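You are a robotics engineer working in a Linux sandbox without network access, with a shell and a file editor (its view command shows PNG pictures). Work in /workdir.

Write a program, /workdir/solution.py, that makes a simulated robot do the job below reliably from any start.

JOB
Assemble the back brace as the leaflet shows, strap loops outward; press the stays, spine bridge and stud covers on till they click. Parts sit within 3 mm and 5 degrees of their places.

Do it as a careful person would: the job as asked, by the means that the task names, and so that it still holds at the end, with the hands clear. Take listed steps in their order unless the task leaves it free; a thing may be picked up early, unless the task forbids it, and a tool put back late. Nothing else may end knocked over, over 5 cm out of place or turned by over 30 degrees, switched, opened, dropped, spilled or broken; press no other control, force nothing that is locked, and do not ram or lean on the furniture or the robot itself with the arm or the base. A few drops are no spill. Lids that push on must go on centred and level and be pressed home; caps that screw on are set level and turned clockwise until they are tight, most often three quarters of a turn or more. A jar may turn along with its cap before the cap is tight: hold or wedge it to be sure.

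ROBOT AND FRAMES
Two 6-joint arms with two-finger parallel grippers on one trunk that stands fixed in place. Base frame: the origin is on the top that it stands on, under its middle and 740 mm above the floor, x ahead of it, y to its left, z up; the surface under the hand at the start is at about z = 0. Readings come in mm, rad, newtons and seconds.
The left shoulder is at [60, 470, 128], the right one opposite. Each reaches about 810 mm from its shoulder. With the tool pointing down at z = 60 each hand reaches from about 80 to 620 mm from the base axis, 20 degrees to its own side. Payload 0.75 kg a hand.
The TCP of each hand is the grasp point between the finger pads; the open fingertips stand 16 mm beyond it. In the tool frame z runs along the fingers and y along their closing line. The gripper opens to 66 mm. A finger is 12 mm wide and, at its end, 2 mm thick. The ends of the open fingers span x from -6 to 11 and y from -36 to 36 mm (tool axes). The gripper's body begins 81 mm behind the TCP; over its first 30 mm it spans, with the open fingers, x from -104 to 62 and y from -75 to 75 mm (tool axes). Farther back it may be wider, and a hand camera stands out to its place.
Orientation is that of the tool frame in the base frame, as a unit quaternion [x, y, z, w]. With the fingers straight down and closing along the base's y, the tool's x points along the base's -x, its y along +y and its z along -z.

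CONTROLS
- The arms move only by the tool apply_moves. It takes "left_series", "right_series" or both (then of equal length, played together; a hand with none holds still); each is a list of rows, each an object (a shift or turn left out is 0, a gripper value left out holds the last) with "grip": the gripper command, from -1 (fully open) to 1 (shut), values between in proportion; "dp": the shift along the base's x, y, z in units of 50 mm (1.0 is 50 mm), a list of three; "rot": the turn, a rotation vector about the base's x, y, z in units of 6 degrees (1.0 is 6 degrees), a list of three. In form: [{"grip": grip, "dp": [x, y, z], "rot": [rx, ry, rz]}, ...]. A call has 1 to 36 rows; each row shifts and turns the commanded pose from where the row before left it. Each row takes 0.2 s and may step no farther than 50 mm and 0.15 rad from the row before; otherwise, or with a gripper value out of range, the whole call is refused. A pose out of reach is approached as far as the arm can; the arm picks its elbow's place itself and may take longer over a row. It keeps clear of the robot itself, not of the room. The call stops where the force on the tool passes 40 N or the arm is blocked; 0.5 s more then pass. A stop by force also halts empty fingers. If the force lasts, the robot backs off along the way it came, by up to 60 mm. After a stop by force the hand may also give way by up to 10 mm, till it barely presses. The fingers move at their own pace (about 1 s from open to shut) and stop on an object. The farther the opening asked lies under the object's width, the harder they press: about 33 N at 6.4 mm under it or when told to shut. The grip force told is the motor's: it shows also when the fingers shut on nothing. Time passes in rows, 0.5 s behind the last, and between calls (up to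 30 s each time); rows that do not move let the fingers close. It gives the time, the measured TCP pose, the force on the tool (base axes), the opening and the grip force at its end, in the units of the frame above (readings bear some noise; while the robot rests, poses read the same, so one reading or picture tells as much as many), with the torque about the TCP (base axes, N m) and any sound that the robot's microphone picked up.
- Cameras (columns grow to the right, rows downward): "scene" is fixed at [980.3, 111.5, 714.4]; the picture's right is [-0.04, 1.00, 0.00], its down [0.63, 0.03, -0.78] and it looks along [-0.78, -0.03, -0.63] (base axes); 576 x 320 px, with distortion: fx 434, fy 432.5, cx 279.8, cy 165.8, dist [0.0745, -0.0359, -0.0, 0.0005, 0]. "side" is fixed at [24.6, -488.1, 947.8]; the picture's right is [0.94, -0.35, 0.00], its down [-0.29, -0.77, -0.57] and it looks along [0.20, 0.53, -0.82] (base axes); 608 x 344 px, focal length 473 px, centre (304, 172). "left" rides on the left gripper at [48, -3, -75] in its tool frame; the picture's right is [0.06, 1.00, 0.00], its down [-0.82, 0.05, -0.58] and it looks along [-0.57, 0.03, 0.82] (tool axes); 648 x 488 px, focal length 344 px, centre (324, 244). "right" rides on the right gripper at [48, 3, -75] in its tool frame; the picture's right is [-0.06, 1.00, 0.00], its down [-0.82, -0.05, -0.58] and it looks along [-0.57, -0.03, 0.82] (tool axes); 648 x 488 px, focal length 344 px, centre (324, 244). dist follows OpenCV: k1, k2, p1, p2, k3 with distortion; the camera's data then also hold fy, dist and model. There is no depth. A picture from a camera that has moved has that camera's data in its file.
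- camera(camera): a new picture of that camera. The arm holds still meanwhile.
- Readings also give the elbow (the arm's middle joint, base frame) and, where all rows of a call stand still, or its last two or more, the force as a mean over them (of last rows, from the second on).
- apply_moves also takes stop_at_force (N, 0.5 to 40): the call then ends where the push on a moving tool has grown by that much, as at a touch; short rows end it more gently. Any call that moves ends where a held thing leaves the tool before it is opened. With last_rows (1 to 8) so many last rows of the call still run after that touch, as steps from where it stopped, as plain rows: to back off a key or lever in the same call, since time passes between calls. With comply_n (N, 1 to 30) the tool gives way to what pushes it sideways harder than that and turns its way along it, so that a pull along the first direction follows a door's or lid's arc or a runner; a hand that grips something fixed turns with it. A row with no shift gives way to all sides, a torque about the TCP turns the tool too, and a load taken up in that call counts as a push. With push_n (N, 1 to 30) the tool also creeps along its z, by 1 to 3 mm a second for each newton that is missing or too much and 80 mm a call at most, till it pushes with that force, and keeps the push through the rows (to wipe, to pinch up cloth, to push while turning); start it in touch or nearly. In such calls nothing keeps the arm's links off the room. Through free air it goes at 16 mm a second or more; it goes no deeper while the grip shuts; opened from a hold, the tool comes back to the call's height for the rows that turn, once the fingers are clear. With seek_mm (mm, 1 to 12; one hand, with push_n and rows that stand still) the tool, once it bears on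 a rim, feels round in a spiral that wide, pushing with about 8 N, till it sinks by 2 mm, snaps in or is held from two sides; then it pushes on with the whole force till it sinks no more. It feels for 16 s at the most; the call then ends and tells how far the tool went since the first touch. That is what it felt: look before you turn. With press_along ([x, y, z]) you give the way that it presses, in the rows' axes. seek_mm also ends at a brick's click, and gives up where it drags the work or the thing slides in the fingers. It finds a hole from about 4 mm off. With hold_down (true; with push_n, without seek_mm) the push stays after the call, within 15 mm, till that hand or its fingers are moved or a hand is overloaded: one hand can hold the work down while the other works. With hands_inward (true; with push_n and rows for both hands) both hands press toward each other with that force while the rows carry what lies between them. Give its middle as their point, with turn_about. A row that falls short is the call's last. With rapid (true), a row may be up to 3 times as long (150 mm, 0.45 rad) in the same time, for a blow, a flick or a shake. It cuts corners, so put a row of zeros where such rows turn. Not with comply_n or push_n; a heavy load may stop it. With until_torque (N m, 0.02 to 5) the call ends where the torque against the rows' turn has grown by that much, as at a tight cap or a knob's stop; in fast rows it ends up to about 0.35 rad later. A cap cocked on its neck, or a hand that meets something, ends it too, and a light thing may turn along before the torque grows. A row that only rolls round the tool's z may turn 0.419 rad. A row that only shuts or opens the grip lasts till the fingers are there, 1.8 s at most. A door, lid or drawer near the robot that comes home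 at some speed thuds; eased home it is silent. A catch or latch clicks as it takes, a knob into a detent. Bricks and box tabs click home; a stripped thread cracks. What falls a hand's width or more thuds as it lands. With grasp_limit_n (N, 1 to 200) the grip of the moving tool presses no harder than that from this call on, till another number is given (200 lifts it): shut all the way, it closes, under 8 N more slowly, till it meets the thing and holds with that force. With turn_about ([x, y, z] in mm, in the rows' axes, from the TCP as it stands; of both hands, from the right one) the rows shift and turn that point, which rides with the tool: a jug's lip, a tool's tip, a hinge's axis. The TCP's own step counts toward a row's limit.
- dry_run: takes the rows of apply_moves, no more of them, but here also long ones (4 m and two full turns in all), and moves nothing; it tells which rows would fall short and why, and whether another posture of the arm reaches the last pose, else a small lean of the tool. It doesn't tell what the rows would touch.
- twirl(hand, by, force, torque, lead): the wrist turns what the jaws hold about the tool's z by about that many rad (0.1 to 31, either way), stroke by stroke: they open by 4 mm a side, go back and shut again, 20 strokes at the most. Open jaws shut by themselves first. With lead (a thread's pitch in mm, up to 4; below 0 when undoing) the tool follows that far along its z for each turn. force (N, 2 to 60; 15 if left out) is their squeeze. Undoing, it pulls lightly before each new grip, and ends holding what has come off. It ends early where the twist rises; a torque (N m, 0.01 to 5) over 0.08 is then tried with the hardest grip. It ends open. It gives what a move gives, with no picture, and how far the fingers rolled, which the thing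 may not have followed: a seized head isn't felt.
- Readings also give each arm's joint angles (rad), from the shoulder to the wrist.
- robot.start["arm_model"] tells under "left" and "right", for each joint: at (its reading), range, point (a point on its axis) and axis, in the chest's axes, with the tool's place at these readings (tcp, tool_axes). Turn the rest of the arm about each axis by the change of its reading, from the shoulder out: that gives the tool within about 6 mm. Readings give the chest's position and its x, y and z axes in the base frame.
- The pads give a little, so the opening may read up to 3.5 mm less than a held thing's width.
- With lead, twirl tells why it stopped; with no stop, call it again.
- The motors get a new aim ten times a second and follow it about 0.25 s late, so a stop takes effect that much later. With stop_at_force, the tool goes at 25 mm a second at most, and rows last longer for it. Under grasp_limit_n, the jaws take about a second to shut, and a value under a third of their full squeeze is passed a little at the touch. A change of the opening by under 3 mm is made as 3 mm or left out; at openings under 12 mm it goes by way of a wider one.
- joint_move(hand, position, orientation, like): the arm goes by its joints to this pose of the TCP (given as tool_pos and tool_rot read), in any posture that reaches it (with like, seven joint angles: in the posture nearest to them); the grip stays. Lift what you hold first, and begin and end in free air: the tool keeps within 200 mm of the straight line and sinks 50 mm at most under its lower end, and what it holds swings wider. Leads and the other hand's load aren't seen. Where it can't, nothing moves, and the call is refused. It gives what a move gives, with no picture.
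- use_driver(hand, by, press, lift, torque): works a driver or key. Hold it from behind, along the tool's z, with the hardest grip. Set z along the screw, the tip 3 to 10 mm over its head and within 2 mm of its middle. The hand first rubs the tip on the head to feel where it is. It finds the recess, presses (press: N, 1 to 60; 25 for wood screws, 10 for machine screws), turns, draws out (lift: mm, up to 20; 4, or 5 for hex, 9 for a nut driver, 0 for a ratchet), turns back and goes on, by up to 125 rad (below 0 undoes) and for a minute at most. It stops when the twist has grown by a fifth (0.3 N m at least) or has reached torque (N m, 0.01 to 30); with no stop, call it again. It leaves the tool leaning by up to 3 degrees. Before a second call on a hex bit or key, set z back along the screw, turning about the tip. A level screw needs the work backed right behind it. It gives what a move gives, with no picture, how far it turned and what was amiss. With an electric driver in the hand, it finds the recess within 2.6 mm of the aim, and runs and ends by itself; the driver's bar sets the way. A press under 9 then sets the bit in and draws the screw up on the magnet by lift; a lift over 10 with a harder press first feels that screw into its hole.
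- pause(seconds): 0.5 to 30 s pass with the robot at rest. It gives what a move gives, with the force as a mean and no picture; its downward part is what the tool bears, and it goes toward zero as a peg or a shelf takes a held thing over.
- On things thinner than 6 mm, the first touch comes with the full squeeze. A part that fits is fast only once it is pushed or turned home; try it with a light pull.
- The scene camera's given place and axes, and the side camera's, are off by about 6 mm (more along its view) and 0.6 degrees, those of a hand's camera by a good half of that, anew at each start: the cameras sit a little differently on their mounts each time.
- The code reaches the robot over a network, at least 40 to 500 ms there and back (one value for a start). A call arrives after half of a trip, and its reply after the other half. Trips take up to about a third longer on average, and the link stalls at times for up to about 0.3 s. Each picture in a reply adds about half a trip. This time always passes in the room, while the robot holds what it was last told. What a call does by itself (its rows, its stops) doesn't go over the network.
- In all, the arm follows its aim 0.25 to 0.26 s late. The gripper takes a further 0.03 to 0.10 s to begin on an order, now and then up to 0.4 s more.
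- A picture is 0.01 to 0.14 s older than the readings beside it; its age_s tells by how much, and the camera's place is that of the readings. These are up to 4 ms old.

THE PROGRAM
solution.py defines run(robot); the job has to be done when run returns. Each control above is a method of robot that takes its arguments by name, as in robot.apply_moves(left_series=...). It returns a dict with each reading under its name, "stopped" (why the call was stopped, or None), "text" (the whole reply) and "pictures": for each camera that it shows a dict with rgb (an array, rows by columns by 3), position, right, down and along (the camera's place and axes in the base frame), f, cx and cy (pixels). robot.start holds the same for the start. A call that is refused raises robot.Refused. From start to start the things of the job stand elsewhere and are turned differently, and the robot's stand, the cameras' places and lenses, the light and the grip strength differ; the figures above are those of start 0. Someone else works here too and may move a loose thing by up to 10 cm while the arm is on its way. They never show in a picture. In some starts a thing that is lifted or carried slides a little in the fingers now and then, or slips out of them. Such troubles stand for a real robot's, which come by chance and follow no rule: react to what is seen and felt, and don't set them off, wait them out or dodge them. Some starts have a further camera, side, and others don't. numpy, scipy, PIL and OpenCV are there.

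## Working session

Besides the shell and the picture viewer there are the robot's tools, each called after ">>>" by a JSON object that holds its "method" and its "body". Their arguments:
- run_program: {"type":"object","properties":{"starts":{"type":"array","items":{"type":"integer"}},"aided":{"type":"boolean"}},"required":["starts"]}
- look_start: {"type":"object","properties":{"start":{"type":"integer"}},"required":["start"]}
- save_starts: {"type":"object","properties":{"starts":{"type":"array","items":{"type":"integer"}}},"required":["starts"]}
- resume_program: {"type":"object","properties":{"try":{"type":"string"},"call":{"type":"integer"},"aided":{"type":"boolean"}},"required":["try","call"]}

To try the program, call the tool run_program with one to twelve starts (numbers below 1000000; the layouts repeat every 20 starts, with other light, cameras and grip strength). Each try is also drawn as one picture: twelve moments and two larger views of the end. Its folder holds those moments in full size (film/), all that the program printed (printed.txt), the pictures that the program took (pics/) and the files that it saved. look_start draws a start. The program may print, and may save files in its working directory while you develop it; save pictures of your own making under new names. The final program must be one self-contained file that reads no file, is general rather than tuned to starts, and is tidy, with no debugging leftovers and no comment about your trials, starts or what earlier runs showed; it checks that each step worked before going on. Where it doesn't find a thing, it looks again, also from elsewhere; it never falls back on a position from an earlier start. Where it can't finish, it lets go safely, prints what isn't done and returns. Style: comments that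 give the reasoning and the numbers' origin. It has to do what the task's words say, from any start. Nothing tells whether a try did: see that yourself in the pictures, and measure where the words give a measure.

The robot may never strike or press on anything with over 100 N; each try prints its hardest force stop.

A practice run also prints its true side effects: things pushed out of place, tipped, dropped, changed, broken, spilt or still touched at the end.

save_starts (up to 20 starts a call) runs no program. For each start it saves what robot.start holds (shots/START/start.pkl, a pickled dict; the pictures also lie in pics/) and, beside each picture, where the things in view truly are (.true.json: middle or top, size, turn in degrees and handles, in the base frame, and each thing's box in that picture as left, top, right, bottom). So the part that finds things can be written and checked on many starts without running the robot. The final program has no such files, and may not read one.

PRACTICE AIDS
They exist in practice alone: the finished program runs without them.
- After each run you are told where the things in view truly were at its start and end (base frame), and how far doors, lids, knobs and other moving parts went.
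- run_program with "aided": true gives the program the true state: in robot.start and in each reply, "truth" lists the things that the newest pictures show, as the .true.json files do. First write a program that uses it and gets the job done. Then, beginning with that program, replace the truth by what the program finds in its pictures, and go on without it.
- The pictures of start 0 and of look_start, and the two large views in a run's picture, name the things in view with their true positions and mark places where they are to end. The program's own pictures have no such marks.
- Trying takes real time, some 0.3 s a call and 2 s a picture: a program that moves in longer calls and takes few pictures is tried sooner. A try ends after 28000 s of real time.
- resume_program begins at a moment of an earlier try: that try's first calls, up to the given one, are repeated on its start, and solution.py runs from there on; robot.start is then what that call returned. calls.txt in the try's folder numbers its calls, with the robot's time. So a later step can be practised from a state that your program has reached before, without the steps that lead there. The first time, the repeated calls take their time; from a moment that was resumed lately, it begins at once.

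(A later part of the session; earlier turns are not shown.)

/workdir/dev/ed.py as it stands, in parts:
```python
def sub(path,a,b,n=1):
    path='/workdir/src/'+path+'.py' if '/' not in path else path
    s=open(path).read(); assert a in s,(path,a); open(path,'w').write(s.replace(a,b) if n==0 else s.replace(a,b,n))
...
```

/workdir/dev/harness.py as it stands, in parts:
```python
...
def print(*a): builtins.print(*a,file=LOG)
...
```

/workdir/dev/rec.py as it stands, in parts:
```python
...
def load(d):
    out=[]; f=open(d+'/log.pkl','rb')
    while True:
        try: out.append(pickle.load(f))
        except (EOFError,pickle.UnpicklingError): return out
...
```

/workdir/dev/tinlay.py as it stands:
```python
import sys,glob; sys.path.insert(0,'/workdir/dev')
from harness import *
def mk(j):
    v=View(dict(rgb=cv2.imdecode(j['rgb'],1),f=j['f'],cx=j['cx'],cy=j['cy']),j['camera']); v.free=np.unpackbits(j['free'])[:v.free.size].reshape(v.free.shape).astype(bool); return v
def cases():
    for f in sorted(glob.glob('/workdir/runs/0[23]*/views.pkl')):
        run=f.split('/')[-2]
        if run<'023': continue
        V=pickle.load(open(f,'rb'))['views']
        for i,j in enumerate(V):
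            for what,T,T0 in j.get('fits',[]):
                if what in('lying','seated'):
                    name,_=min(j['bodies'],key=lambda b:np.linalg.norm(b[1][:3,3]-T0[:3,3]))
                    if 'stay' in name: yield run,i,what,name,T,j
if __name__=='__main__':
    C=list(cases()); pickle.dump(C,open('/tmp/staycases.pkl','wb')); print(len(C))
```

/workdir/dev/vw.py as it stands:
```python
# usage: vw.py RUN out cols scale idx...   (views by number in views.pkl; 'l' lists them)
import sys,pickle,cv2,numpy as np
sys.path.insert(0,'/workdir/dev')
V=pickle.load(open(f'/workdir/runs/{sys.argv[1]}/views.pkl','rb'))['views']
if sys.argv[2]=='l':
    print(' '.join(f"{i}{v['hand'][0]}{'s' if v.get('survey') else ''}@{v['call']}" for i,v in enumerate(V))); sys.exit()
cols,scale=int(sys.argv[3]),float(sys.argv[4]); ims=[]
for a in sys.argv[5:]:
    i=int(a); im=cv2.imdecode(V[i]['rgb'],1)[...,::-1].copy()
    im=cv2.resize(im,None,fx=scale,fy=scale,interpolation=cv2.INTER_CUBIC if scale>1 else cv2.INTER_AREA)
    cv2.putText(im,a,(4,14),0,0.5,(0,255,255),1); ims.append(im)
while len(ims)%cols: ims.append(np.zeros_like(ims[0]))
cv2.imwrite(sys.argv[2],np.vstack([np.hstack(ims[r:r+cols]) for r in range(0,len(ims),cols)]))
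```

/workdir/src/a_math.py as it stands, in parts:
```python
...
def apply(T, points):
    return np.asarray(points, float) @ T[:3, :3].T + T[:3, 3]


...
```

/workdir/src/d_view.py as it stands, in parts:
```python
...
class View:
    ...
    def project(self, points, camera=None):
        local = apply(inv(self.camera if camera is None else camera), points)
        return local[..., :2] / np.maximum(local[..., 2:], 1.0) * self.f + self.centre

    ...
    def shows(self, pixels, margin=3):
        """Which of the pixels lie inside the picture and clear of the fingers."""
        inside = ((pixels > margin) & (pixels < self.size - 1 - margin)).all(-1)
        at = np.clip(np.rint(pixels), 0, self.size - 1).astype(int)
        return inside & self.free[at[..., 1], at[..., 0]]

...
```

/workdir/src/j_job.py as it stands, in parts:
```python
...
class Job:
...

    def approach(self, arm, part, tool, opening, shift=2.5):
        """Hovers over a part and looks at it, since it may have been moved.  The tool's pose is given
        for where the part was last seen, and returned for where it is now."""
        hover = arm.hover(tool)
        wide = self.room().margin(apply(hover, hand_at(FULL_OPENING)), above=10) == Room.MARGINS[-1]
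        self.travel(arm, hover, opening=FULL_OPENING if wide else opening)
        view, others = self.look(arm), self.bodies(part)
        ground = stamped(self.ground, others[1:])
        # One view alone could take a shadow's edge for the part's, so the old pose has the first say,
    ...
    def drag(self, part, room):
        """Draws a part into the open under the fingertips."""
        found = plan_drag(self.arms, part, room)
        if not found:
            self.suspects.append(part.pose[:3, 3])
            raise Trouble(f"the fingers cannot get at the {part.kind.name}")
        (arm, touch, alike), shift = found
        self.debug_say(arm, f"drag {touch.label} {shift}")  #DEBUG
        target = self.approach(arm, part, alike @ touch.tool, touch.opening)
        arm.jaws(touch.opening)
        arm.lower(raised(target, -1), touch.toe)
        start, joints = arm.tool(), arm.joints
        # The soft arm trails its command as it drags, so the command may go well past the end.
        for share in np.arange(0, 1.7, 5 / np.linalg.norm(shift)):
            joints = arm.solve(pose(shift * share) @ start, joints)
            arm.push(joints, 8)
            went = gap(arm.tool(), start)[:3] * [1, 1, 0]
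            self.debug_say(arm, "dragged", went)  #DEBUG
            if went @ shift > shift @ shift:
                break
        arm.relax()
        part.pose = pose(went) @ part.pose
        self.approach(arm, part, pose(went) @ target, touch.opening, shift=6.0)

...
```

```bash
cd /workdir && cat src/0_head.py src/d_view.py src/i_plan.py; cat dev/harness.py
```

```text
"""Assembles the back brace as its leaflet shows: four stays, the spine bridge, two pulley carriers
with their strap loops outward, six pulleys, two pulley covers and four stud covers.

The guides take in misses of little more than a millimetre, while the arms' readings are out by
several mm and degrees.  So each arm first learns its errors from hand-camera views of the panel,
and all work is then done in the panel's frame.  The table is surveyed, and each part is looked at
again before it is gripped, in the fingers together with its place, and after it has been let go.
A part that has to click counts as fitted only when the click has been heard.  Whatever goes wrong
leads to a fresh survey and another try.
"""


# ----------------------------------------------------------------------------------------------
# Pictures: projecting shapes, and fitting their poses to the edges that are seen.
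# ----------------------------------------------------------------------------------------------

class View:
    """A picture of a hand camera with the camera's pose."""

    def __init__(self, picture, camera):
        self.rgb = picture["rgb"]
        self.smooth = cv2.GaussianBlur(self.rgb.astype(np.float32), (0, 0), 0.7)
        self.size = np.array(self.rgb.shape[1::-1])
        self.f = picture["f"]
        self.centre = np.array([picture["cx"], picture["cy"]]) - 0.5  # pixel centres are whole numbers
        self.camera = camera
        self.free = np.ones(self.rgb.shape[:2], bool)  # where the hand itself hides nothing

    def project(self, points, camera=None):
        local = apply(inv(self.camera if camera is None else camera), points)
        return local[..., :2] / np.maximum(local[..., 2:], 1.0) * self.f + self.centre

    def rays(self, pixels):
        flat = (np.asarray(pixels, float) - self.centre) / self.f
        return np.concatenate([flat, np.ones_like(flat[..., :1])], -1) @ self.camera[:3, :3].T

    def on_plane(self, pixels, z):
        rays = self.rays(pixels)
        return self.camera[:3, 3] + rays * (z - self.camera[2, 3]) / np.minimum(rays[..., 2:], -1e-3)

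    def shows(self, pixels, margin=3):
        """Which of the pixels lie inside the picture and clear of the fingers."""
        inside = ((pixels > margin) & (pixels < self.size - 1 - margin)).all(-1)
        at = np.clip(np.rint(pixels), 0, self.size - 1).astype(int)
        return inside & self.free[at[..., 1], at[..., 0]]

    def colours(self, pixels):
        pixels = np.asarray(pixels, np.float32)
        flat = pixels.reshape(-1, pixels.shape[-2], 2)
        values = cv2.remap(self.smooth, flat, None, cv2.INTER_LINEAR, borderMode=cv2.BORDER_REPLICATE)
        return values.reshape(pixels.shape[:-1] + (3,))


def hidden(points, eye, shape, T, margin=0.0):
    """Which points lie behind the shape at pose T, taken wider by the margin."""
    points, eye = apply(inv(T), points), apply(inv(T), eye)
    result = np.zeros(len(points), bool)
    for planes in shape.solids:
        offset = planes[:, 3] - margin * np.hypot(planes[:, 0], planes[:, 1])
        first = planes[:, :3] @ eye + offset
        rate = (points - eye) @ planes[:, :3].T
        with np.errstate(divide="ignore", invalid="ignore"):
            crossing = -first / rate
        enter = np.where(rate < 0, crossing, 0).max(1)
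        leave = np.where(rate >= 0, crossing, 1).min(1)
        result |= enter < np.minimum(leave, 1)
    return result


class Edges:
    """The points on the edges of a shape at pose T that a view should show."""

    def __init__(self, view, shape, T, others=(), camera=None):
        self.camera, self.f = view.camera if camera is None else camera, view.f
        eye = self.camera[:3, 3]
        sight = unit(apply(inv(T), eye) - shape.point)
        face, other = (sight * shape.face).sum(1), (sight * shape.other).sum(1)
        # A crease counts only where the face below it is seen broadly enough to tell the two apart.
        crease = (face > 0) & (other > np.where(shape.crease == shape.mix, 0, 0.2)) & (shape.crease != UNSEEN)
        point, along, outward = apply(T, shape.point), shape.along @ T[:3, :3].T, shape.outward @ T[:3, :3].T
        pixel = view.project(point, self.camera)
        keep = crease | ((face * other < 0) & (shape.mix != UNSEEN))
        keep &= view.shows(pixel) & ((point - eye) @ self.camera[:3, 2] > 20)
        probe = point + 0.4 * outward + 0.3 * T[:3, 2]
        for body, margin in [((shape, T), 0)] + [(body, 1.2) for body in others]:
            if keep.any():
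                keep[keep] = ~hidden(probe[keep], eye, *body, margin)
        normal = unit((view.project(point + 0.1 * along, self.camera) - pixel)[:, ::-1] * [1, -1])
        normal *= np.sign((normal * (view.project(point + 0.1 * outward, self.camera) - pixel)).sum(1))[:, None]
        # Points that crowd into the same few pixels would only repeat one another.
        index, mix = np.flatnonzero(keep), np.where(crease, shape.crease, shape.mix)
        patches = np.c_[np.floor(pixel / 3), np.rint(normal * 1.2), mix][index]
        index = np.sort(index[np.unique(patches, axis=0, return_index=True)[1]])
        self.point, self.pixel, self.normal, self.mix = point[index], pixel[index], normal[index], mix[index]

    def __len__(self):
        return len(self.point)

    def search(self, view, reach):
        """How steeply each point's mix falls at each whole pixel within reach along its normal."""
        steps = np.arange(-reach - 1, reach + 2)
        line = self.pixel[:, None] + steps[:, None] * self.normal[:, None]
        tangent = (self.normal[:, ::-1] * [1, -1])[:, None]
        colours = sum(view.colours(line + side * tangent) for side in (-1.0, 0.0, 1.0)) / 3
        values = (colours * MIXES[self.mix][:, None]).sum(-1)
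        slope = (values[:, :-2] - values[:, 2:]) / 2
        slope = np.where((self.mix == EITHER)[:, None], np.abs(slope), slope)
        self.steps = steps[1:-1]
        self.slope = np.where(view.shows(line[:, 1:-1], 0), slope, 0)
        # Peaks, placed between the pixels by a parabola.
        before, at, after = self.slope[:, :-2], self.slope[:, 1:-1], self.slope[:, 2:]
        peak = (at >= before) & (at > after) & (at > 1.5) & (before != 0) & (after != 0)
        self.peak_at = self.steps[1:-1] + 0.5 * (before - after) / np.minimum(before - 2 * at + after, -1e-6)
        self.peak_height = np.where(peak, at, 0)

    def match(self, shift, width):
        """The likeliest peak for each point if it is expected `shift` pixels out: miss and weight."""
        miss = self.peak_at - shift[:, None]
        score = self.peak_height ** 0.7 * np.exp(-0.5 * (miss / (1.5 * width + 0.5)) ** 2)
        rows, best = np.arange(len(self)), score.argmax(1)
        height = self.peak_height[rows, best]
        miss = np.where(height > 0, miss[rows, best], 99.0)
        return miss, height ** 2 / (height ** 2 + 25) / (1 + (miss / width) ** 2) ** 2

    def rates(self, pivot):
        """Pixels along the normals for each mm and rad of a step about the pivot, and each mm of swell."""
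        local = apply(inv(self.camera), self.point)
        depth = local[:, 2:]
        pull = np.c_[self.normal, -(self.normal * local[:, :2]).sum(1, keepdims=True) / depth] * self.f / depth
        pull = pull @ self.camera[:3, :3].T
        return np.c_[pull, np.cross(self.point - pivot, pull), self.f / depth]


class Fit:
    """The pose of a shape that suits both the views and what was known before: a guess with its
    covariance.  others are the bodies, (shape, pose) each, that may hide it."""

    NOISE = 0.7  # px; edges are found to 0.15 px, but neighbouring points share their errors

    def __init__(self, views, shape, guess, covariance, others=()):
        self.pose, self.covariance = guess, covariance
        self.count, self.seen, self.support, self.weakest, self.balance = 0, 0, 0.0, 0.0, -np.inf
        prior = block_diag(np.linalg.inv(covariance), shape.swell ** -2)
        step = np.zeros(7)
        # Three rounds, each with the edges projected afresh and ever less width, in px, for a match.
        for number, widths in enumerate(((4, 3, 2), (2, 1.3, 1), (1, 0.7, 0.6, 0.6))):
            sets = [(view, Edges(view, shape, self.pose, others)) for view in views]
            sets = [(view, edges) for view, edges in sets if len(edges)]
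            if not sets:
                return
            rates = [edges.rates(self.pose[:3, 3]) for _, edges in sets]
            blur = np.sqrt(max(((J[:, :6] @ covariance) * J[:, :6]).sum(1).mean() for J in rates))
            for view, edges in sets:
                edges.search(view, int(np.clip(3.5 * blur + 4, 6, 60)) if number == 0 else 6)
            here, J = np.r_[gap(self.pose, guess), 0], np.vstack(rates)
            step[:6] = self.scan(sets, rates, covariance) if number == 0 and blur > 1 else 0
            for width in widths:
                matches = [edges.match(rate @ step, width * min(1, blur / 2 + 0.5) if width > 1 else width)
                           for (_, edges), rate in zip(sets, rates)]
                miss, weight = (np.concatenate(column) for column in zip(*matches))
                scaled = J.T * weight / max(self.NOISE, width / 2) ** 2
                step += np.linalg.solve(scaled @ J + prior, scaled @ miss - prior @ (here + step))
            self.pose = nudged(self.pose, step[:6])
        self.covariance = np.linalg.inv(scaled @ J + prior)[:6, :6]
        self.information = np.linalg.inv(self.covariance) - prior[:6, :6]
        self.sets, self.miss, self.weight, self.swell = sets, miss, weight, step[6]  #DEBUG
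        met = np.abs(miss) < 1.2
        self.count, self.seen, self.support = len(met), int(met.sum()), met.mean()
        # Points met closely less the others; unlike the support, this does not favour a plainer shape.
        self.balance = (2 / (1 + miss ** 4) - 1).sum()
        # A bar's long sides say nothing of a shift along it, so the support is also taken for the
        # one direction in which it is least.  The two misses that weigh most are put down to chance.
        rest = J[np.argsort((J @ np.linalg.inv(J.T @ J + prior) * J).sum(1) * ~met)[:-2]]
        self.weakest = np.linalg.eigvals(np.linalg.solve(rest.T @ rest + prior, J[met].T @ J[met] + prior)).real.min()

    @property
    def good(self):
        """A thing that is there meets three quarters of its edge points or more; wood grain, print and
        shadows can meet 0.4 by chance."""
        return self.support > 0.5 and self.weakest > 0.25 and self.seen > 12

    @property
    def quality(self):
        return (self.support + self.weakest) / 2

    def scan(self, sets, rates, covariance):
        """Tries steps all over the range of doubt, so that the fit starts at the right edges."""
        J = np.vstack(rates)[:, :6]
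        root = np.linalg.cholesky(covariance)
        _, gain, axes = np.linalg.svd(J @ root / np.sqrt(len(J)), full_matrices=False)
        basis = root @ axes.T  # one standard deviation each; they move the edges by `gain` pixels
        random = np.random.default_rng(0)
        best, radius = np.zeros((1, len(gain))), np.full(len(gain), 1.3)
        for blur in np.geomspace(max(1.2, gain[0] / 4), 1.2, 3):
            trials = np.repeat(best, 1500 // len(best), 0)
            trials = np.vstack([best, trials + random.normal(size=trials.shape) * radius])
            score = -0.004 * len(J) * (trials ** 2).sum(1)
            for (_, edges), rate in zip(sets, rates):
                near = np.exp(-0.5 * ((edges.steps[:, None, None] - edges.peak_at) / blur) ** 2)
                table = (near * edges.peak_height / (edges.peak_height + 8)).max(2)
                at = np.rint(trials @ (rate[:, :6] @ basis).T).astype(int) - edges.steps[0]
                score += table[np.clip(at, 0, len(table) - 1), np.arange(len(edges))].sum(1)
            best = trials[np.argsort(-score)[:10]]
            radius = np.minimum(radius * 0.7, blur / np.maximum(gain, 1e-6))
        return basis @ best[0]


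# ----------------------------------------------------------------------------------------------
# Planning: which hand takes a part, where, and at what lean.
# ----------------------------------------------------------------------------------------------

PITCHES = np.array([0, 10, -10, 18, -18, 26, 34]) * DEG  # a lean lengthens the reach
TABLE_BACK = -340.0  # nothing is laid down behind this line, a hand's width from the table's edge
RELEASE = 7.0  # mm by which the jaws open beyond a part


class Grip:
    """A way for the fingers to be at a kind of part; tool is the tool's pose in the part's frame."""

    def __init__(self, spot, opening, yaw, pitch, cost):
        axes = leaning(yaw, pitch)
        # A leaning fingertip reaches lowest with one corner of its 10 mm wide end.
        self.toe = TIP - 5 * np.sign(axes[2, 0].round(2)) * X
        self.tool = pose(spot + Z * (axes @ (TIP - self.toe))[2] - axes @ TIP, axes)
        self.opening, self.width = opening, opening - RELEASE
        self.drop = max(2 - spot[2], 0)  # it is let go this much early, to keep the tips 2 mm off the ground
        self.cost = cost + (pitch / (20 * DEG)) ** 2 + (spot[0] / 50) ** 2
        self.label = (round(spot[0]), float(spot[2]), round(yaw / DEG), round(pitch / DEG))  #DEBUG


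def grips_for(kind):
    """Ways to hold it between the fingers.  For a tumbled part those at the turning leans come last."""
    holds = [(x, width, 0) for x, width in kind.grips] + [(0, kind.size[0], np.pi / 2)] * (kind.axis is X)
    grips = [Grip(np.array([x, 0, depth]), width + RELEASE, yaw + flip, pitch, 2 * kind.depths.index(depth))
             for (x, width, yaw), depth, flip, pitch in itertools.product(holds, kind.depths, kind.flips, PITCHES)]
    if kind.turned:
        x, width = kind.grips[-1]
        grips += [Grip(np.array([x, 0, kind.depths[0]]), width + RELEASE, *lean, 0) for lean in TURNING]
    return grips


def touches_for(kind):
    """Ways to have the fingertips 1 mm over its top: apart where it is wide enough, which steadies
    it and leaves room for post or pin, and with their lowest corners on its middle."""
    touches = []
    for quarter, pitch in itertools.product(range({0: 1, 1: 4, 2: 2}[kind.turns]), PITCHES):
        opening = 22 if kind.size[1 - quarter % 2] > 30 else 0
        touch = Grip(Z * (kind.size[2] + 1), opening, quarter * np.pi / 2, pitch, 0)
        touch.tool[:2, 3] -= apply(touch.tool, touch.toe)[:2]
        touches.append(touch)
    return touches


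def ways(arm, poses, grips, room, entry=None):
    """For each grip with which the arm can take a part at one of the poses, or with an entry given
    put it there: a cost, the best of the poses, and the room that the fingers have."""
    found = {}
    for grip in grips:
        hand, options = hand_at(grip.opening), []
        for T in poses:
            tool = T @ grip.tool if entry is None else raised(T @ grip.tool, grip.drop)
            stretch = max(arm.stretch(tool), arm.stretch(raised(tool, (entry or 0) + RUN_IN)))
            margin = room.margin(apply(tool, hand)) if stretch < WRIST_REACH else 0
            if margin:
                # A stretched arm steers badly, and the wrist is in mid-range with the camera on its inner side.
                out = unit((tool[:3, 3] - arm.shoulder())[:2])
                cost = (max(stretch - 530, 0) / 25) ** 2 + 9 / margin + 0.3 * (tool[:2, 0] @ out)
                options.append((cost, T, margin))
        for option in sorted(options, key=lambda option: option[0]):
            tool = option[1] @ grip.tool
            if arm.reaches(tool) and arm.reaches(arm.hover(tool) if entry is None else raised(tool, entry + RUN_IN)):
                found[grip] = option
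                break
    return found


class Transfer:
    """One hand's way of taking a part from one pose to another."""

    def __init__(self, arm, grip, start, end):
        self.arm, self.grip = arm, grip
        self.cost = grip.cost + start[0] + end[0]
        self.start, self.margin, self.end = start[1], start[2], end[1]


def cheapest(starts, ends):
    """The best transfer that joins such ways, which are given for each arm; or None."""
    transfers = [Transfer(arm, grip, starts[arm][grip], ends[arm][grip])
                 for arm in starts for grip in starts[arm] if grip in ends[arm]]
    return min(transfers, key=lambda transfer: transfer.cost, default=None)


def free_spots(kind, room, near):
    """Level, empty places for a part, those first that lie nearest to all the given points."""
    length, width, _ = kind.size
    spare = 24 if kind is CARRIER or kind.turned else 8  # a loop needs more, and so does a part that is to tip over
    border = np.array([length, width]) / 2 + spare
    patch = np.stack(np.meshgrid(*(np.linspace(-b, b, int(b) + 1) for b in border), 0), -1).reshape(-1, 3)
    grid = itertools.product(np.arange(-330, 0, 12), np.arange(-300, 301, 12))
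    for x, y in sorted(grid, key=lambda spot: np.linalg.norm(np.array(near)[:, :2] - spot, axis=1).max()):
        for yaw in np.array([90, 0, 45, 135] if kind.turns else [0]) * DEG:
            points = apply(level(x, y, 0, yaw), patch)
            heights = room.heights[cells(points)]
            if np.ptp(heights) < 0.1 and heights[0] < BOARD_TOP + 0.1 and points[:, 0].min() > TABLE_BACK:
                yield level(x, y, heights[0], yaw)


def swing(kind, T, share):
    """How far the hand has gone that lays over a part standing on end at T, by that share of the way."""
    grip, foot = apply(T, [[kind.grips[-1][0], 0, kind.size[2] / 2], [kind.size[0] / 2, 0, kind.size[2] / 2]])
    # The fingertips reach 7 mm past the point about which the part turns between them.
    return (rot(T[:3, 1] * share * (np.pi - QUARTER)) - np.eye(3)) @ (grip - foot) + Z * 8 * share


def rightings(arm, kind, grips, room):
    """The ways to set a tumbled part down the right way up, on the open board in front of the arm."""
    if kind.upright.turns:
        spots, yaws = itertools.islice(free_spots(kind, room, [(-150, arm.side * 190)]), 0, 150, 5), (0, 180)
    else:
        spots, yaws = itertools.islice(free_spots(kind, room, [(-110, arm.side * 190)]), 0, 60, 12), range(0, 360, 15)
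    poses = [spot @ level(0, 0, 0, yaw * DEG) @ kind.release for spot in spots for yaw in yaws]
    found = {}
    for grip in grips if tilt_of(kind.release) < 60 * DEG else grips[-len(TURNING):]:
        usable = poses
        if kind is kind.upright.flipped:  # the hand also needs room where it has laid the part over
            usable = [T for T in poses if ways(arm, [pose(swing(kind, T, 1)) @ T], [grip], room, 0)]
        found.update(ways(arm, usable, [grip], room, 0))
    return found


def plan(arms, part, place, room, grips):
    """The next transfer of the part, and whether it ends at the place, or for a tumbled part in a
    righting.  Where no one grip serves at both ends, the part is first laid down where the
    other hand, or another grip, can take it."""
    kind = part.kind
    starts = {arm: ways(arm, kind.alike(part.pose), grips, room) for arm in arms}
    if kind.turned:
        ends = {arm: rightings(arm, kind, grips, room) for arm in arms}
    else:
        ends = {arm: ways(arm, kind.alike(place), grips, room, kind.entry) for arm in arms}
    if not any(ends.values()):
        raise Trouble(f"there is no room for the hand where the {kind.name} has to go")
    direct = cheapest(starts, ends)
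    options = [(direct.cost, direct, True)] if direct else []
    # Two easy transfers cost about 10 together, so they are worked out only against a clearly worse one.
    if any(starts.values()) and (not direct or direct.cost > 14):
        near = [(-110, 0)] if kind.turned else [arm.shoulder() for arm in arms]
        for spot in itertools.islice(free_spots(kind, room, near), 0, 120, 3):
            first = cheapest(starts, {arm: ways(arm, kind.alike(spot), starts[arm], room, 0) for arm in arms})
            second = cheapest({arm: ways(arm, kind.alike(spot), ends[arm], room) for arm in arms}, ends)
            if first and second:
                options.append((first.cost + second.cost + 2, first, False))
                if len(options) > 6:
                    break
    return min(options, key=lambda option: option[0])[1:] if options else (None, False)


def plan_touch(arms, part, room, touches, shift=(0, 0, 0)):
    """The arm, touch and tool pose with which to bear on the part's top, there and after the shift."""
    options = []
    for arm in arms:
        for touch, (cost, alike, _) in ways(arm, part.kind.alike(part.pose), touches, room).items():
            end = pose(shift) @ alike @ touch.tool
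            if arm.reaches(end) and room.margin(apply(end, hand_at(touch.opening))):
                options.append((cost + touch.cost, arm, touch, alike))
    return min(options, key=lambda option: option[0])[1:] if options else None


def plan_drag(arms, part, room):
    """For a part that lies too close to something to be gripped: the shortest shift over free ground
    that gives the fingers room, and the touch that drags it there."""
    kind = part.kind
    below = apply(part.pose, underside(kind))
    grips = [grip for grip in grips_for(kind) if grip.cost < 2]
    angles = yaw_of(part.pose) + np.arange(0, 360, 30) * DEG
    for wanted, distance, angle in itertools.product(room.MARGINS[:0:-1], (30, 45, 60, 90, 120), angles):
        shift = rot(Z * angle) @ X * distance
        way = below + unit(shift) * np.arange(8, distance + 12, 4)[:, None, None]
        if (room.heights[cells(way)] < way[..., 2] + 3.5).all():  # a fitted height is good to 2 mm
            found = [ways(arm, kind.alike(pose(shift) @ part.pose), grips, room) for arm in arms]
            if any(option[2] >= wanted for options in found for option in options.values()):
                if touch := plan_touch(arms, part, room, touches_for(kind), shift):
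                    return touch, shift
    return None
from exp import *
cv2.setNumThreads(1)
import exp,os,time,sys
LOG=open('log.txt','w',buffering=1) if '/runs/' in os.getcwd() else sys.stdout
import builtins,core
def print(*a): builtins.print(*a,file=LOG)
def both(*a): print(*a); builtins.print(*a)
def brief(*a):
    a=(str(a[0]).replace('Trouble in step','Step'),)+a[1:]
    print(*a)
    if 'injected' not in str(a[0]): builtins.print(str(a[0])[:70])
core.print=brief
def star(k): return '^' if k is k.upright.flipped else '*'*k.stances.index(k)
Job.debug_plan=lambda self,n,p,t,final: print(n,p.kind.name+star(p.kind),p.pose[:3,3].round(),t and (t.arm.hand,t.grip.label,round(float(t.cost),1),final))
def dv(self,view):
    KEPT.append(keep(view)); KEPT[-1]['call']=self.robot.n; KEPT[-1]['bodies']=[(p.kind.name,p.pose) for p in self.parts()]; KEPT[-1]['rgb']=cv2.imencode('.png',view.rgb)[1]
    if not self.loose and not self.fitted: KEPT[-1]['view']=view
def dfit(self,what,T,fit,view,picture=True):
    d=inv(T)@fit.pose
    print('  ',what,f'#{len(KEPT)-1}',fit.count,round(fit.support,2),round(fit.weakest,2),pose6(d).round(1),'z %.1f'%fit.pose[2,3])
    KEPT[-1].setdefault('fits',[]).append((what,fit.pose,T))
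    if picture: cv2.imwrite(f'fit_{len(KEPT)-1:03d}_{what}.jpg',draw(view,[fit],1.5))
Job.debug_view=dv; Job.debug_fit=dfit
Job.debug_mark=lambda self,**k: KEPT[-1].update(k)
TR=[]; OFFSET=[0]; import resource
Arm.debug_trace=lambda self,m: TR.append(m.round(1).tolist())
Arm.debug_lag=lambda self,lag: lag>14 and np.linalg.norm(self.force)<10 and print('   lag',f'@{self.robot.n}',round(lag),self.force.round())
def dsay(self,a,t,miss=None):
    print('  ',t,f'@{self.robot.n}','z %.1f'%tip(a)[2],'F',a.force.round(0),'w',a.opening,'' if miss is None else miss.round(1),a.reply['stopped'] or '',a.reply.get('heard') or '',str(TR).replace(' ','') if TR else ''); TR.clear()
Job.debug_say=dsay
Job.debug_stock=lambda self: print('   stock',len(self.loose),'of',19-len(self.fitted),[(p.kind.name[:1]+p.kind.name[-3:]+star(p.kind),*p.pose[:3,3].round().astype(int).tolist(),round(tilt_of(p.pose)/DEG)) for p in self.loose if not self.fitted or self.undone() and p.kind.upright is STEPS[self.undone()[0]][0]])
import core
NAMES={k:v for k,v in vars(core).items() if isinstance(v,(Kind,Shape))}
NAMES.pop('stay',None)
NAMES.update(CAP_ON_SIDE=CAP.stances[1],CAP_UPSIDE_DOWN=CAP.stances[2],PULLEY_ON_EDGE=PULLEY.stances[1])
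for _n,_k in list(NAMES.items()):
    if isinstance(_k,Kind) and _k.upright.turns:
        if _k.flipped: NAMES[_n+'^']=_k.flipped
        for _i,_s in enumerate(s for s in _k.stances[1:] if s is not _k.flipped): NAMES[_n+'*'*(_i+1)]=_s
Rec.shapes={id(v):(v,k) for k,v in NAMES.items()}
def save(job):
    for j in KEPT:
        if 'view' in j: j['camera']=j.pop('view').camera
    pickle.dump(dict(views=KEPT,offset=OFFSET[0],stands=[a.stand() for a in job.arms]),open('views.pkl','wb'))
def ck(job,name):
    checkpoint(job.robot,name,job)
def load_ck(robot,run,name):
    import glob
    return restore(robot,glob.glob(f'/workdir/runs/{run}/ck_*_{name}.pkl')[0],NAMES)
DROP=dict(armed=False,done=set(),steps=(),rng=None)
_rows,_put=Arm.rows,Job.put
def rows(self,rows):
    side=np.linalg.norm(sum((np.array(r.get('dp',[0,0,0.]))[:2]*50 for r in rows),np.zeros(2)))
    if DROP['armed'] and side>50 and len(rows)>3:
        DROP['armed']=False; k=int(DROP['rng'].integers(len(rows)//4,len(rows)-1)); rows=[dict(r) for r in rows[:k+3]]
        rows[k]['grip']=1-2*(self.opening+9)/66; _rows(self,rows); r=_rows(self,[{'grip':1}]); r['stopped']='injected'; return r
    return _rows(self,rows)
def put(self,part,transfer,held,final):
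    n=self.undone()[0]
    if n in DROP['steps'] and n not in DROP['done']: DROP['done'].add(n); DROP['armed']=True
    try: return _put(self,part,transfer,held,final)
    finally: DROP['armed']=False
Arm.rows,Job.put=rows,put
def force_flip(job,n):
    """practice only: lays an upright part on its back"""
    kind=STEPS[n][0]; part=max((p for p in job.loose if p.kind is kind),key=lambda p:p.pose[1,3]); real=kind.flipped
    kind.add_upside_down(kind.shape,real.grips,kind.depths[0]+2*(kind is CARRIER)); part.kind=kind.flipped; part.kind.size=kind.size
    stances=part.kind.stances=[part.kind]
    try:
        for _ in range(4):
            t,final=plan(job.arms,part,STEPS[n][1],job.room(part),grips_for(part.kind)); job.debug_plan(n,part,t,final)
            job.carry(part,t,False)
            if final: break
    except Trouble as e: both('flip',e)
    kind.flipped=real; part.kind=kind; job.free_hand(); job.survey()
def drive(robot,resume=None,until=19,drops=(),seed=0,flips=()):
    DROP.update(steps=drops,rng=np.random.default_rng(int(abs(robot.start['left_tool_pos'][0])*10)+seed))
    t=time.process_time(); job=load_ck(Rec(robot),resume[0],f's{resume[1]}') if resume else Job(Rec(robot))
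    OFFSET[0]=job.robot.n; job.__dict__.setdefault('suspects',[]); job.loose=list(job.loose)
    for p in job.parts(): p.__dict__.setdefault('plain',False)
    for a in job.arms: a.__dict__.setdefault('astray',False)
    try:
        if resume and len(resume)>2:  # from any call of that step on
            job.robot.n=OFFSET[0]=resume[2]
            for a in job.arms: a.note(robot.start); a.take_aim()
            job.busy=min(job.arms,key=lambda a:abs(a.tool()[1,3])+3*a.tool()[2,3]); job.free_hand(); job.survey()
        if not resume: job.persist('the first look',lambda t: job.begin()); save(job)
        for n in range(resume[1] if resume else 0,until): 
            ck(job,f's{n}')
            if n in flips: force_flip(job,n)
            job.persist(f'step {n+1}',functools.partial(job.step,n))
    except Trouble as e: both('GIVING UP',e)
    finally:
        job.finish()
        save(job); both('done',len(job.fitted),'cpu',round(time.process_time()-t),'MB',resource.getrusage(0).ru_maxrss//1024)
```

```bash
cd /workdir && sed -n 268,296p src/h_find.py; cat dev/tstock.py; cat dev/stub.sh dev/ed.py
```

```text
            else:
                self.doubtful.append((max(fit.balance, 1) / 2 ** letdowns, kind, fit))

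    def examine(self, kind, point, yaw, view, ground):
        """The kind and fit that best suit what the view shows at that point."""
        views, others = nearest(self.views, point), around(self.known + self.found, point)
        middle = resting(kind, *point[:2], yaw, ground)[2, 3] + kind.size[2] / 2
        x, y, _ = view.on_plane(view.project(point), middle)
        options = [fit_stance(views, kind, x, y, yaw, ground, others)]
        if options[0][1].quality < 0.75:
            for flip in kind.flips:
                T = level(x, y, middle - kind.size[2] / 2, yaw + flip)
                fit = fit_propped(views, kind, T, view.camera[:3, 3], others)
                if fit.quality > max(options[0][1].quality + 0.1, 0.5):
                    options.append((kind, fit))
        return max(options, key=lambda option: option[1].balance)

    def comb(self, ground, barred):
        """Goes through the places whose colours look like a part that is still wanted, the likeliest
        first.  Parts that lie level in the open score over 1.6, propped ones down to half of that."""
        points, logs, source = seen_from_above(self.views, self.HEIGHT)
        scores, yaws = {}, {}
        for kind in set(self.wanted):
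            scores[kind], yaws[kind] = likeness(tinted(logs, kind.tint), kind)
            scores[kind][(source < 0) | barred[cells(points)] | (np.abs(points[..., 1]) > 560)] = 0
        struck = []
        for _ in range(70):
            for part in self.known + self.found:  # another may lie on it, but that is looked into last
                if part not in struck:
# usage: tstock.py RUN step first_view [drop index of loose to forget]
import sys,time; sys.path.insert(0,'/workdir/dev')
from harness import *
import core,rec,truth
class Dummy: n=0
def state(run,step):
    j=load_ck(Dummy(),run,f's{step}'); j.__dict__.setdefault('suspects',[]); return j
def true_at(run,i,D,L=None):
    L=L or rec.load('/workdir/runs/'+run); py,_=truth.truth(int(run.split('start')[1])); out={}
    for j in D['views'][i:i+10]:
        for t in L[j['call']-D.get('offset',0)][2].get('truth',[]): out[(t['name'],tuple(t['centre']))]=(t['name'],np.array(t['centre'])-[380,py,0],t['yaw'],t['tilt'])
    return list(out.values())
if __name__=='__main__':
    run,step,i=sys.argv[1],int(sys.argv[2]),int(sys.argv[3])
    core.self_debug=lambda k,p,s,f,S: print('   ',k.name,p[:2],round(float(s),2),f.count,round(f.support,2),round(f.weakest,2),f.pose[:3,3].round(),round(yaw_of(f.pose)/DEG),round(tilt_of(f.pose)/DEG))
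    job=state(run,step); vs,D=loadviews(run); t=time.time()
    job.take_stock(vs[i:i+10]); print(round(time.time()-t),'s')
    print([t for t in true_at(run,i,D) if t[3] or np.abs(t[1][:2]).max()<140])
#!/bin/bash
# usage: stub.sh [drive arguments]
printf "import sys; sys.path.insert(0,'/workdir/dev')\nfrom harness import *\ndef run(robot): drive(robot,$1)\n" > /workdir/solution.py
def sub(path,a,b,n=1):
    path='/workdir/src/'+path+'.py' if '/' not in path else path
    s=open(path).read(); assert a in s,(path,a); open(path,'w').write(s.replace(a,b) if n==0 else s.replace(a,b,n))
def between(path,a,b,new):
    path='/workdir/src/'+path+'.py' if '/' not in path else path
    s=open(path).read(); i=s.index(a); j=s.index(b,i) if b else len(s); open(path,'w').write(s[:i]+new+s[j:])
```

```bash
cd /workdir && cat dev/tinlay2.py; ls runs | tail -50 | tr '\n' ' '; du -sh runs
```

```text
import sys,glob; sys.path.insert(0,'/workdir/dev')
from harness import *
from tinlay import mk
def cases():
    for f in sorted(glob.glob('/workdir/runs/0[234]*/views.pkl')):
        run=f.split('/')[-2]
        if run<'029': continue
        V=pickle.load(open(f,'rb'))['views']; last=None
        for i,j in enumerate(V):
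            for what,T,T0 in j.get('fits',[]):
                if what=='lying':
                    name,_=min(j['bodies'],key=lambda b:np.linalg.norm(b[1][:3,3]-T0[:3,3])); last=(name,i,T,j)
                if what=='held' and last and 'stay' in last[0] and j['opening']>11: yield run,i,last[0],T,j,last
if __name__=='__main__':
    C=list(cases()); pickle.dump(C,open('/tmp/heldcases.pkl','wb')); print(len(C))
017_start0 018_start0 019_start0 020_start0 021_start0 022_start0 023_start1 023_start10 023_start3 023_start5 024_start1 024_start11 024_start14 024_start17 024_start3 024_start5 025_start14 026_start14 027_start1 027_start11 027_start3 028_start3 029_start11 029_start2 029_start4 029_start5 030_start6 030_start7 030_start8 030_start9 031_start12 031_start13 031_start15 031_start16 032_start13 033_start12 034_start17 034_start18 034_start19 034_start7 035_start19 036_start17 037_start29 037_start32 037_start33 037_start35 038_start43 038_start52 038_start53 038_start56 6.2G	runs
```

```bash
cd /workdir && cat dev/tinlay.py | head -20; cat > /tmp/tstrip.py <<'EOF'
import sys; sys.path.insert(0,'/workdir/dev')
from harness import *
from tinlay import mk
C=pickle.load(open('/tmp/heldcases.pkl','rb'))
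def meas(view,kind,T):
    half = kind.size[0] / 2 - 10
    x, y = np.meshgrid(np.arange(-half, half), [-4.4, -2.4, 4.4, 2.4])
    pixels = view.project(apply(T, np.stack([x, y, np.full_like(x, STAY_HEIGHT)], -1)))
    colours = view.colours(pixels) * view.shows(pixels).all(0)[:, None]
    left, right = (cv2.blur(colours[i + 1] - colours[i], (1, 9)) for i in (0, 2))
    return np.sqrt(max((left * right).max(),0))
out=[]
for run,i,name,T,j,last in C:
    kind=LONG_STAY if 'long' in name else SHORT_STAY
    out.append((max(meas(mk(j),kind,T),meas(mk(last[3]),kind,last[2])),round(meas(mk(j),kind,T)),round(meas(mk(last[3]),kind,last[2])),run,i,name))
out.sort()
print(len(out))
for o in out[:25]: print(o[1:])
EOF
python /tmp/tstrip.py
```

```text
import sys,glob; sys.path.insert(0,'/workdir/dev')
from harness import *
def mk(j):
    v=View(dict(rgb=cv2.imdecode(j['rgb'],1),f=j['f'],cx=j['cx'],cy=j['cy']),j['camera']); v.free=np.unpackbits(j['free'])[:v.free.size].reshape(v.free.shape).astype(bool); return v
def cases():
    for f in sorted(glob.glob('/workdir/runs/0[23]*/views.pkl')):
        run=f.split('/')[-2]
        if run<'023': continue
        V=pickle.load(open(f,'rb'))['views']
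        for i,j in enumerate(V):
            for what,T,T0 in j.get('fits',[]):
                if what in('lying','seated'):
                    name,_=min(j['bodies'],key=lambda b:np.linalg.norm(b[1][:3,3]-T0[:3,3]))
                    if 'stay' in name: yield run,i,what,name,T,j
if __name__=='__main__':
    C=list(cases()); pickle.dump(C,open('/tmp/staycases.pkl','wb')); print(len(C))
100
(6, 3, '038_start53', 61, 'long stay')
(6, 1, '038_start52', 93, 'short stay')
(8, 1, '038_start52', 92, 'short stay')
(8, 1, '033_start12', 11, 'short stay')
(7, 9, '038_start43', 225, 'short stay')
(9, 2, '038_start43', 148, 'short stay')
(9, 0, '031_start12', 64, 'short stay')
(10, 8, '031_start12', 132, 'short stay')
(20, 12, '038_start52', 36, 'long stay')
(32, 16, '031_start16', 57, 'long stay')
(37, 27, '031_start16', 85, 'short stay')
(48, 8, '034_start17', 28, 'long stay')
(52, 10, '030_start6', 39, 'long stay')
(56, 12, '038_start52', 76, 'short stay')
(61, 61, '029_start4', 28, 'long stay')
(67, 57, '038_start52', 62, 'long stay')
(69, 1, '031_start16', 71, 'long stay')
(73, 47, '030_start6', 47, 'short stay')
(74, 61, '029_start4', 39, 'short stay')
(45, 75, '030_start6', 45, 'short stay')
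(75, 28, '030_start9', 81, 'long stay')
(77, 18, '030_start8', 84, 'short stay')
(77, 51, '030_start9', 111, 'short stay')
(77, 59, '034_start17', 36, 'short stay')
(78, 70, '032_start13', 12, 'long stay')
```

```bash
cd /workdir && grep -n "#8[0-9] \|#9[0-9] \|#10[0-9] \|Step\|^[0-9]" runs/038_start52/log.txt | sed -n 1,70p | cut -c1-170; python dev/vw.py 038_start52 /tmp/v.png 3 0.6 91 92 93 36 76 62
```

```text
2:0 long stay [ 24. 366.  18.] ('left', (-22, 2.5, 0, 0), 3.3, True)
6:Step 1: the left arm was stopped: injected.
8:0 long stay [ 27. 277.  15.] ('left', (60, 4.8, 0, -18), 10.9, True)
18:1 long stay* [ 59. 257.  17.] ('left', (0, 8.5, 0, 0), 3.0, True)
23:Step 2: the left arm was stopped: injected.
25:1 long stay* [-58. 178.  20.] ('left', (22, 8.5, 0, 10), 3.6, True)
31:1 long stay [-306.  180.    0.] ('left', (-22, 2.5, 0, 0), 4.1, True)
33:Step 2: the long stay is no longer where it was.
35:1 long stay [-286.  183.    0.] ('left', (48, 2.5, 0, -10), 5.2, True)
46:2 short stay [ 25. 322.  17.] ('left', (0, 2.5, 0, 0), 3.1, True)
50:Step 3: the left arm was stopped: injected.
52:2 short stay [ 25. 234.  16.] ('left', (54, 2.5, 0, -18), 7.3, False)
59:2 short stay [-258.  -24.    0.] ('left', (0, 2.5, 0, 10), 3.6, True)
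70:3 short stay* [ 42. 218.  16.] ('left', (0, 8.5, 0, 0), 3.0, True)
71:   lying #80 143 0.95 0.87 [-0.2 -0.5  0.6  0.1  0.2  0.1] z 16.9
74:Step 4: the left arm was stopped: injected.
76:3 short stay [-274.  154.   -0.] ('left', (30, 2.5, 0, -10), 4.7, True)
77:   lying #91 122 1.0 1.0 [ 0.8 -1.   0.3  0.1 -0.   0.3] z 0.1
80:   held #92 83 0.96 0.96 [-0.6  0.3 -0.5 -0.2 -0.4  0.2] z 44.8
81:   panel #92 180 0.86 0.67 [ 0.2  0.3 -0.  -0.   0.  -0. ] z -0.0
83:   held #93 83 0.96 0.96 [-0.1 -0.  -0.3 -0.  -0.4  0.1] z 40.6
84:   panel #93 156 0.86 0.59 [ 0.3 -0.7 -0.2 -0.   0.   0. ] z -0.2
86:   seated #94 127 1.0 1.0 [-0.5  0.1 -0.5  0.   1.   0.2] z 12.5
89:Step 4: the short stay did not click, and shows its underside.
91:3 short stay^ [  3. -48.  14.] ('right', (15, 1.5, 0, -10), 5.0, False)
92:   lying #105 132 1.0 1.0 [ 0.5 -0.6  0.1  0.   0.1  1.1] z 13.8
96:3 short stay^ [-102. -216.    9.] ('right', (-48, 1.5, 180, -35), 10.7, True)
97:   lying #106 106 0.99 1.0 [-0.2 -0.9 -0.1  0.  -0.1  0.3] z 8.9
115:3 short stay [-102. -204.    9.] ('right', (-30, 2.5, 0, 18), 4.7, True)
116:   lying #107 147 1.0 1.0 [-4.3 -0.5  0.   0.  -0.2  0.7] z 9.0
119:   held #108 121 0.73 0.31 [-1.  -0.2 -0.  -0.  -1.2 -0.1] z 44.9
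120:   panel #108 173 0.9 0.65 [ 0.2  0.1 -0.2  0.  -0.  -0. ] z -0.2
122:   seated #109 147 1.0 1.0 [ 0.5  0.1  1.2 -0.   0.2  0. ] z 14.2
125:4 spine bridge [-155.   -0.   16.] ('left', (0, 2.5, 0, 10), 3.3, True)
129:Step 5: the left arm was stopped: injected.
131:4 spine bridge [-18.  -3.  25.] ('left', (30, 2.5, 0, 10), 4.7, True)
141:5 pulley carrier [ 25. 175.  16.] ('left', (63, -1.0, 180, 0), 5.2, True)
145:Step 6: the left arm was stopped: injected.
147:5 pulley carrier [-6. 88. 16.] ('left', (42, -1.0, 0, 26), 5.8, True)
155:6 pulley carrier [  25. -175.   16.] ('right', (42, -1.0, 180, 0), 4.0, True)
159:Step 7: the right arm was stopped: injected.
161:6 pulley carrier [  10. -116.   12.] ('right', (42, 1.5, 180, 0), 6.5, True)
169:7 pulley [-269.   13.   -0.] ('left', (0, 2.0, 0, 0), 3.0, True)
173:Step 8: the left arm was stopped: injected.
175:7 pulley [-31.  62.  17.] ('left', (0, 4.0, 0, 18), 6.7, True)
185:8 pulley [-231.  -57.   -0.] ('left', (0, 2.0, 0, 0), 3.0, True)
191:Step 9: the left arm was stopped: injected.
193:8 pulley [-46.  52.  21.] ('left', (0, 2.0, 0, 10), 3.9, True)
206:9 pulley [-276. -149.   -0.] ('left', (0, 2.0, 0, 10), 3.6, True)
210:Step 10: the left arm was stopped: injected.
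212:9 pulley [-57.  36.  17.] ('left', (0, 2.0, 0, 18), 5.5, True)
221:10 pulley [-146. -240.    8.] ('right', (0, 2.0, 0, 10), 3.4, True)
225:Step 11: the right arm was stopped: injected.
227:10 pulley [ -12. -115.   17.] ('right', (0, 2.0, 0, -10), 4.9, True)
236:11 pulley [-236. -240.   -1.] ('right', (0, 2.0, 0, 10), 3.3, True)
240:Step 12: the right arm was stopped: injected.
242:11 pulley [ -87. -113.   10.] ('right', (0, 2.0, 0, -10), 4.1, True)
255:12 pulley [-179. -294.    9.] ('right', (0, 2.0, 0, 0), 3.2, True)
259:Step 13: the right arm was stopped: injected.
261:12 pulley [ -41. -100.   18.] ('right', (0, 2.0, 0, 0), 5.1, True)
271:13 pulley cover [  46. -286.    9.] ('right', (0, 5.0, 0, 0), 3.1, False)
275:Step 14: the right arm was stopped: injected.
277:13 pulley cover [-151.  -97.   12.] ('left', (-25, 5.0, 0, 18), 5.0, True)
286:14 pulley cover [  25. -345.   16.] ('right', (0, 5.0, 0, 10), 3.5, True)
291:Step 15: the right arm was stopped: injected.
293:14 pulley cover [  42. -206.   12.] ('right', (0, 5.0, 0, 10), 3.9, True)
301:15 stud cover [-91. 363.   9.] ('left', (0, 3.0, 0, 0), 3.1, True)
305:Step 16: the left arm was stopped: injected.
307:15 stud cover [-100.  266.    8.] ('left', (0, 3.0, 0, 18), 4.0, True)
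317:16 stud cover [-230.  214.   -0.] ('left', (0, 3.0, 0, 0), 3.0, True)
```

View /tmp/v.png

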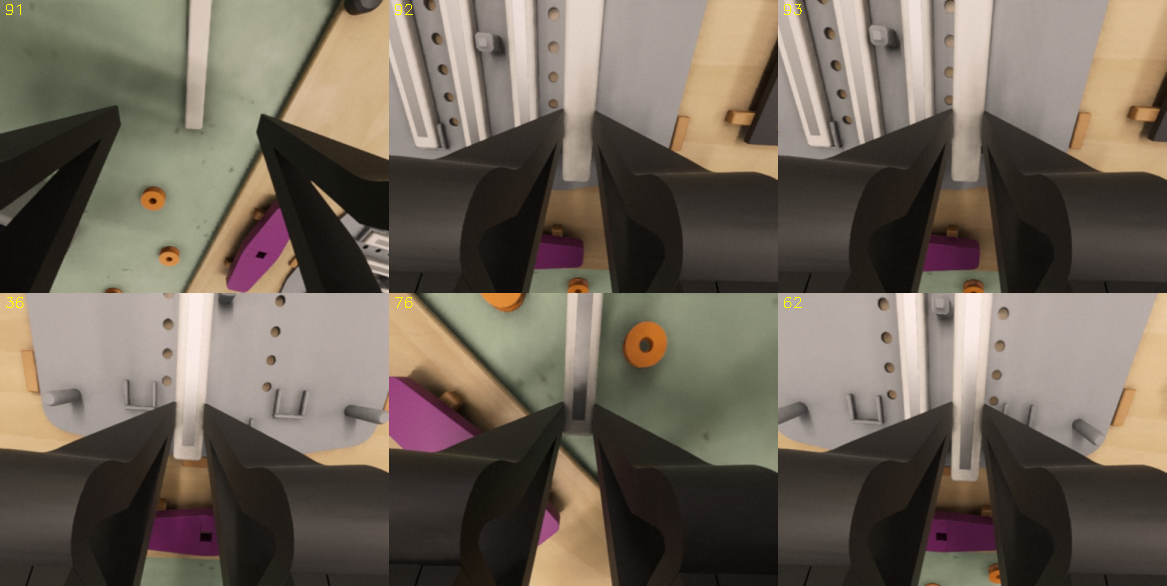

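```bash
cd /workdir/dev && PYTHONPATH=. python - <<'EOF'
from ed import *
sub('j_job','def approach(self, arm, part, tool, opening, shift=2.5):','def approach(self, arm, part, tool, opening):')
sub('j_job','touch.opening, shift=6.0)','touch.opening)')
EOF
cd /workdir; python dev/tstock.py 038_start56 0 25 2>&1 | tail -20 | cut -c1-400; python dev/tstock.py 038_start43 1 83 2>&1 | tail | cut -c1-400
```

```text
    long stay [128. 324.] 0.68 126 0.33 0.07 [125. 322.  18.] 0 3
    long stay [ -8. 276.] 0.68 262 0.57 0.09 [-13. 280.  23.] 0 0
    long stay [-174.  408.] 0.68 210 0.34 0.0 [-177.  398.   -1.] 1 0
    long stay [ -92. -398.] 0.67 249 0.81 0.31 [ -94. -405.   12.] -180 30
    long stay [-112.  -80.] 0.66 394 0.44 0.13 [-105.  -81.   12.] 89 18
    long stay [  32. -102.] 0.64 235 0.35 0.03 [  31. -104.   23.] -1 74
    long stay [-182.  262.] 0.64 313 0.75 0.09 [-184.  265.    9.] 90 0
    long stay [ -36. -104.] 0.64 407 0.25 0.06 [ -34. -107.   13.] 0 0
    long stay [-206. -176.] 0.64 257 0.35 0.02 [-207. -169.   -0.] 90 0
    long stay [-212.  406.] 0.64 204 0.28 0.02 [-216.  402.    0.] -3 0
    long stay [-44. 226.] 0.64 381 0.32 0.1 [-42. 231.  22.] 2 7
    long stay [-272. -208.] 0.63 213 0.13 0.01 [-276. -202.    0.] 0 0
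    long stay [86. 62.] 0.63 178 0.33 0.21 [83. 66. 15.] 105 7
    long stay [-112.   52.] 0.62 246 0.26 0.05 [-109.   50.    9.] 81 0
    long stay [ 16. 132.] 0.62 371 0.35 0.16 [ 16. 123.   9.] 0 0
    long stay [ 86. -64.] 0.61 235 0.27 0.03 [ 85. -65.  16.] 68 5
    long stay [ 94. 404.] 0.61 197 0.41 0.01 [101. 398.  -1.] 0 0
   stock 19 of 19 [('pley', -256, -182, 0, 0), ('pley', -242, 3, 0, 0), ('pley', -232, -257, 0, 0), ('pley', -164, -293, 9, 0), ('sver', -162, 318, 9, 0), ('sver', -98, 319, 9, 0), ('sver', -113, 280, 9, 0), ('sdge', -155, 0, 16, 0), ('sver', -223, 252, 0, 0), ('pley', -183, -154, 9, 0), ('pley', -203, -73, 4, 27), ('stay', 26, 231, 17, 0), ('stay', 24, 322, 17, 0), ('ltay', 24, 277, 17, 0), ('pve
30 s
[('pulley carrier', array([ -17., -180.,   23.]), -93.0, 5), ('lace pulley', array([-205.,  -73.,    8.]), 12.0, 27), ('long stay', array([ 67., 245.,  24.]), -91.0, 46)]
    long stay [ -8. 406.] 0.65 72 0.96 0.68 [ -4. 398.   0.] 0 0
    long stay [  2. 460.] 0.64 97 0.04 0.01 [  7. 461.  -0.] 4 0
    pulley cover [-156.   62.] 0.63 512 0.21 0.02 [-161.   64.   17.] 97 5
    long stay [ -16. -298.] 0.63 310 0.4 0.06 [ -22. -296.    9.] 90 0
    long stay [ 108. -214.] 0.63 209 0.32 0.03 [ 106. -216.   17.] 87 5
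    pulley cover [-216. -442.] 0.62 223 0.24 0.05 [-217. -439.   -0.] 89 0
    long stay [-266. -110.] 0.62 310 0.14 0.01 [-276. -103.    5.] 1 4
   stock 17 of 18 []
33 s
[('pulley carrier', array([ -60., -157.,   22.]), -90.0, 5), ('lace pulley', array([-202., -238.,    9.]), 104.0, 34), ('long stay', array([ 0., 16., 17.]), -90.0, 0)]
```

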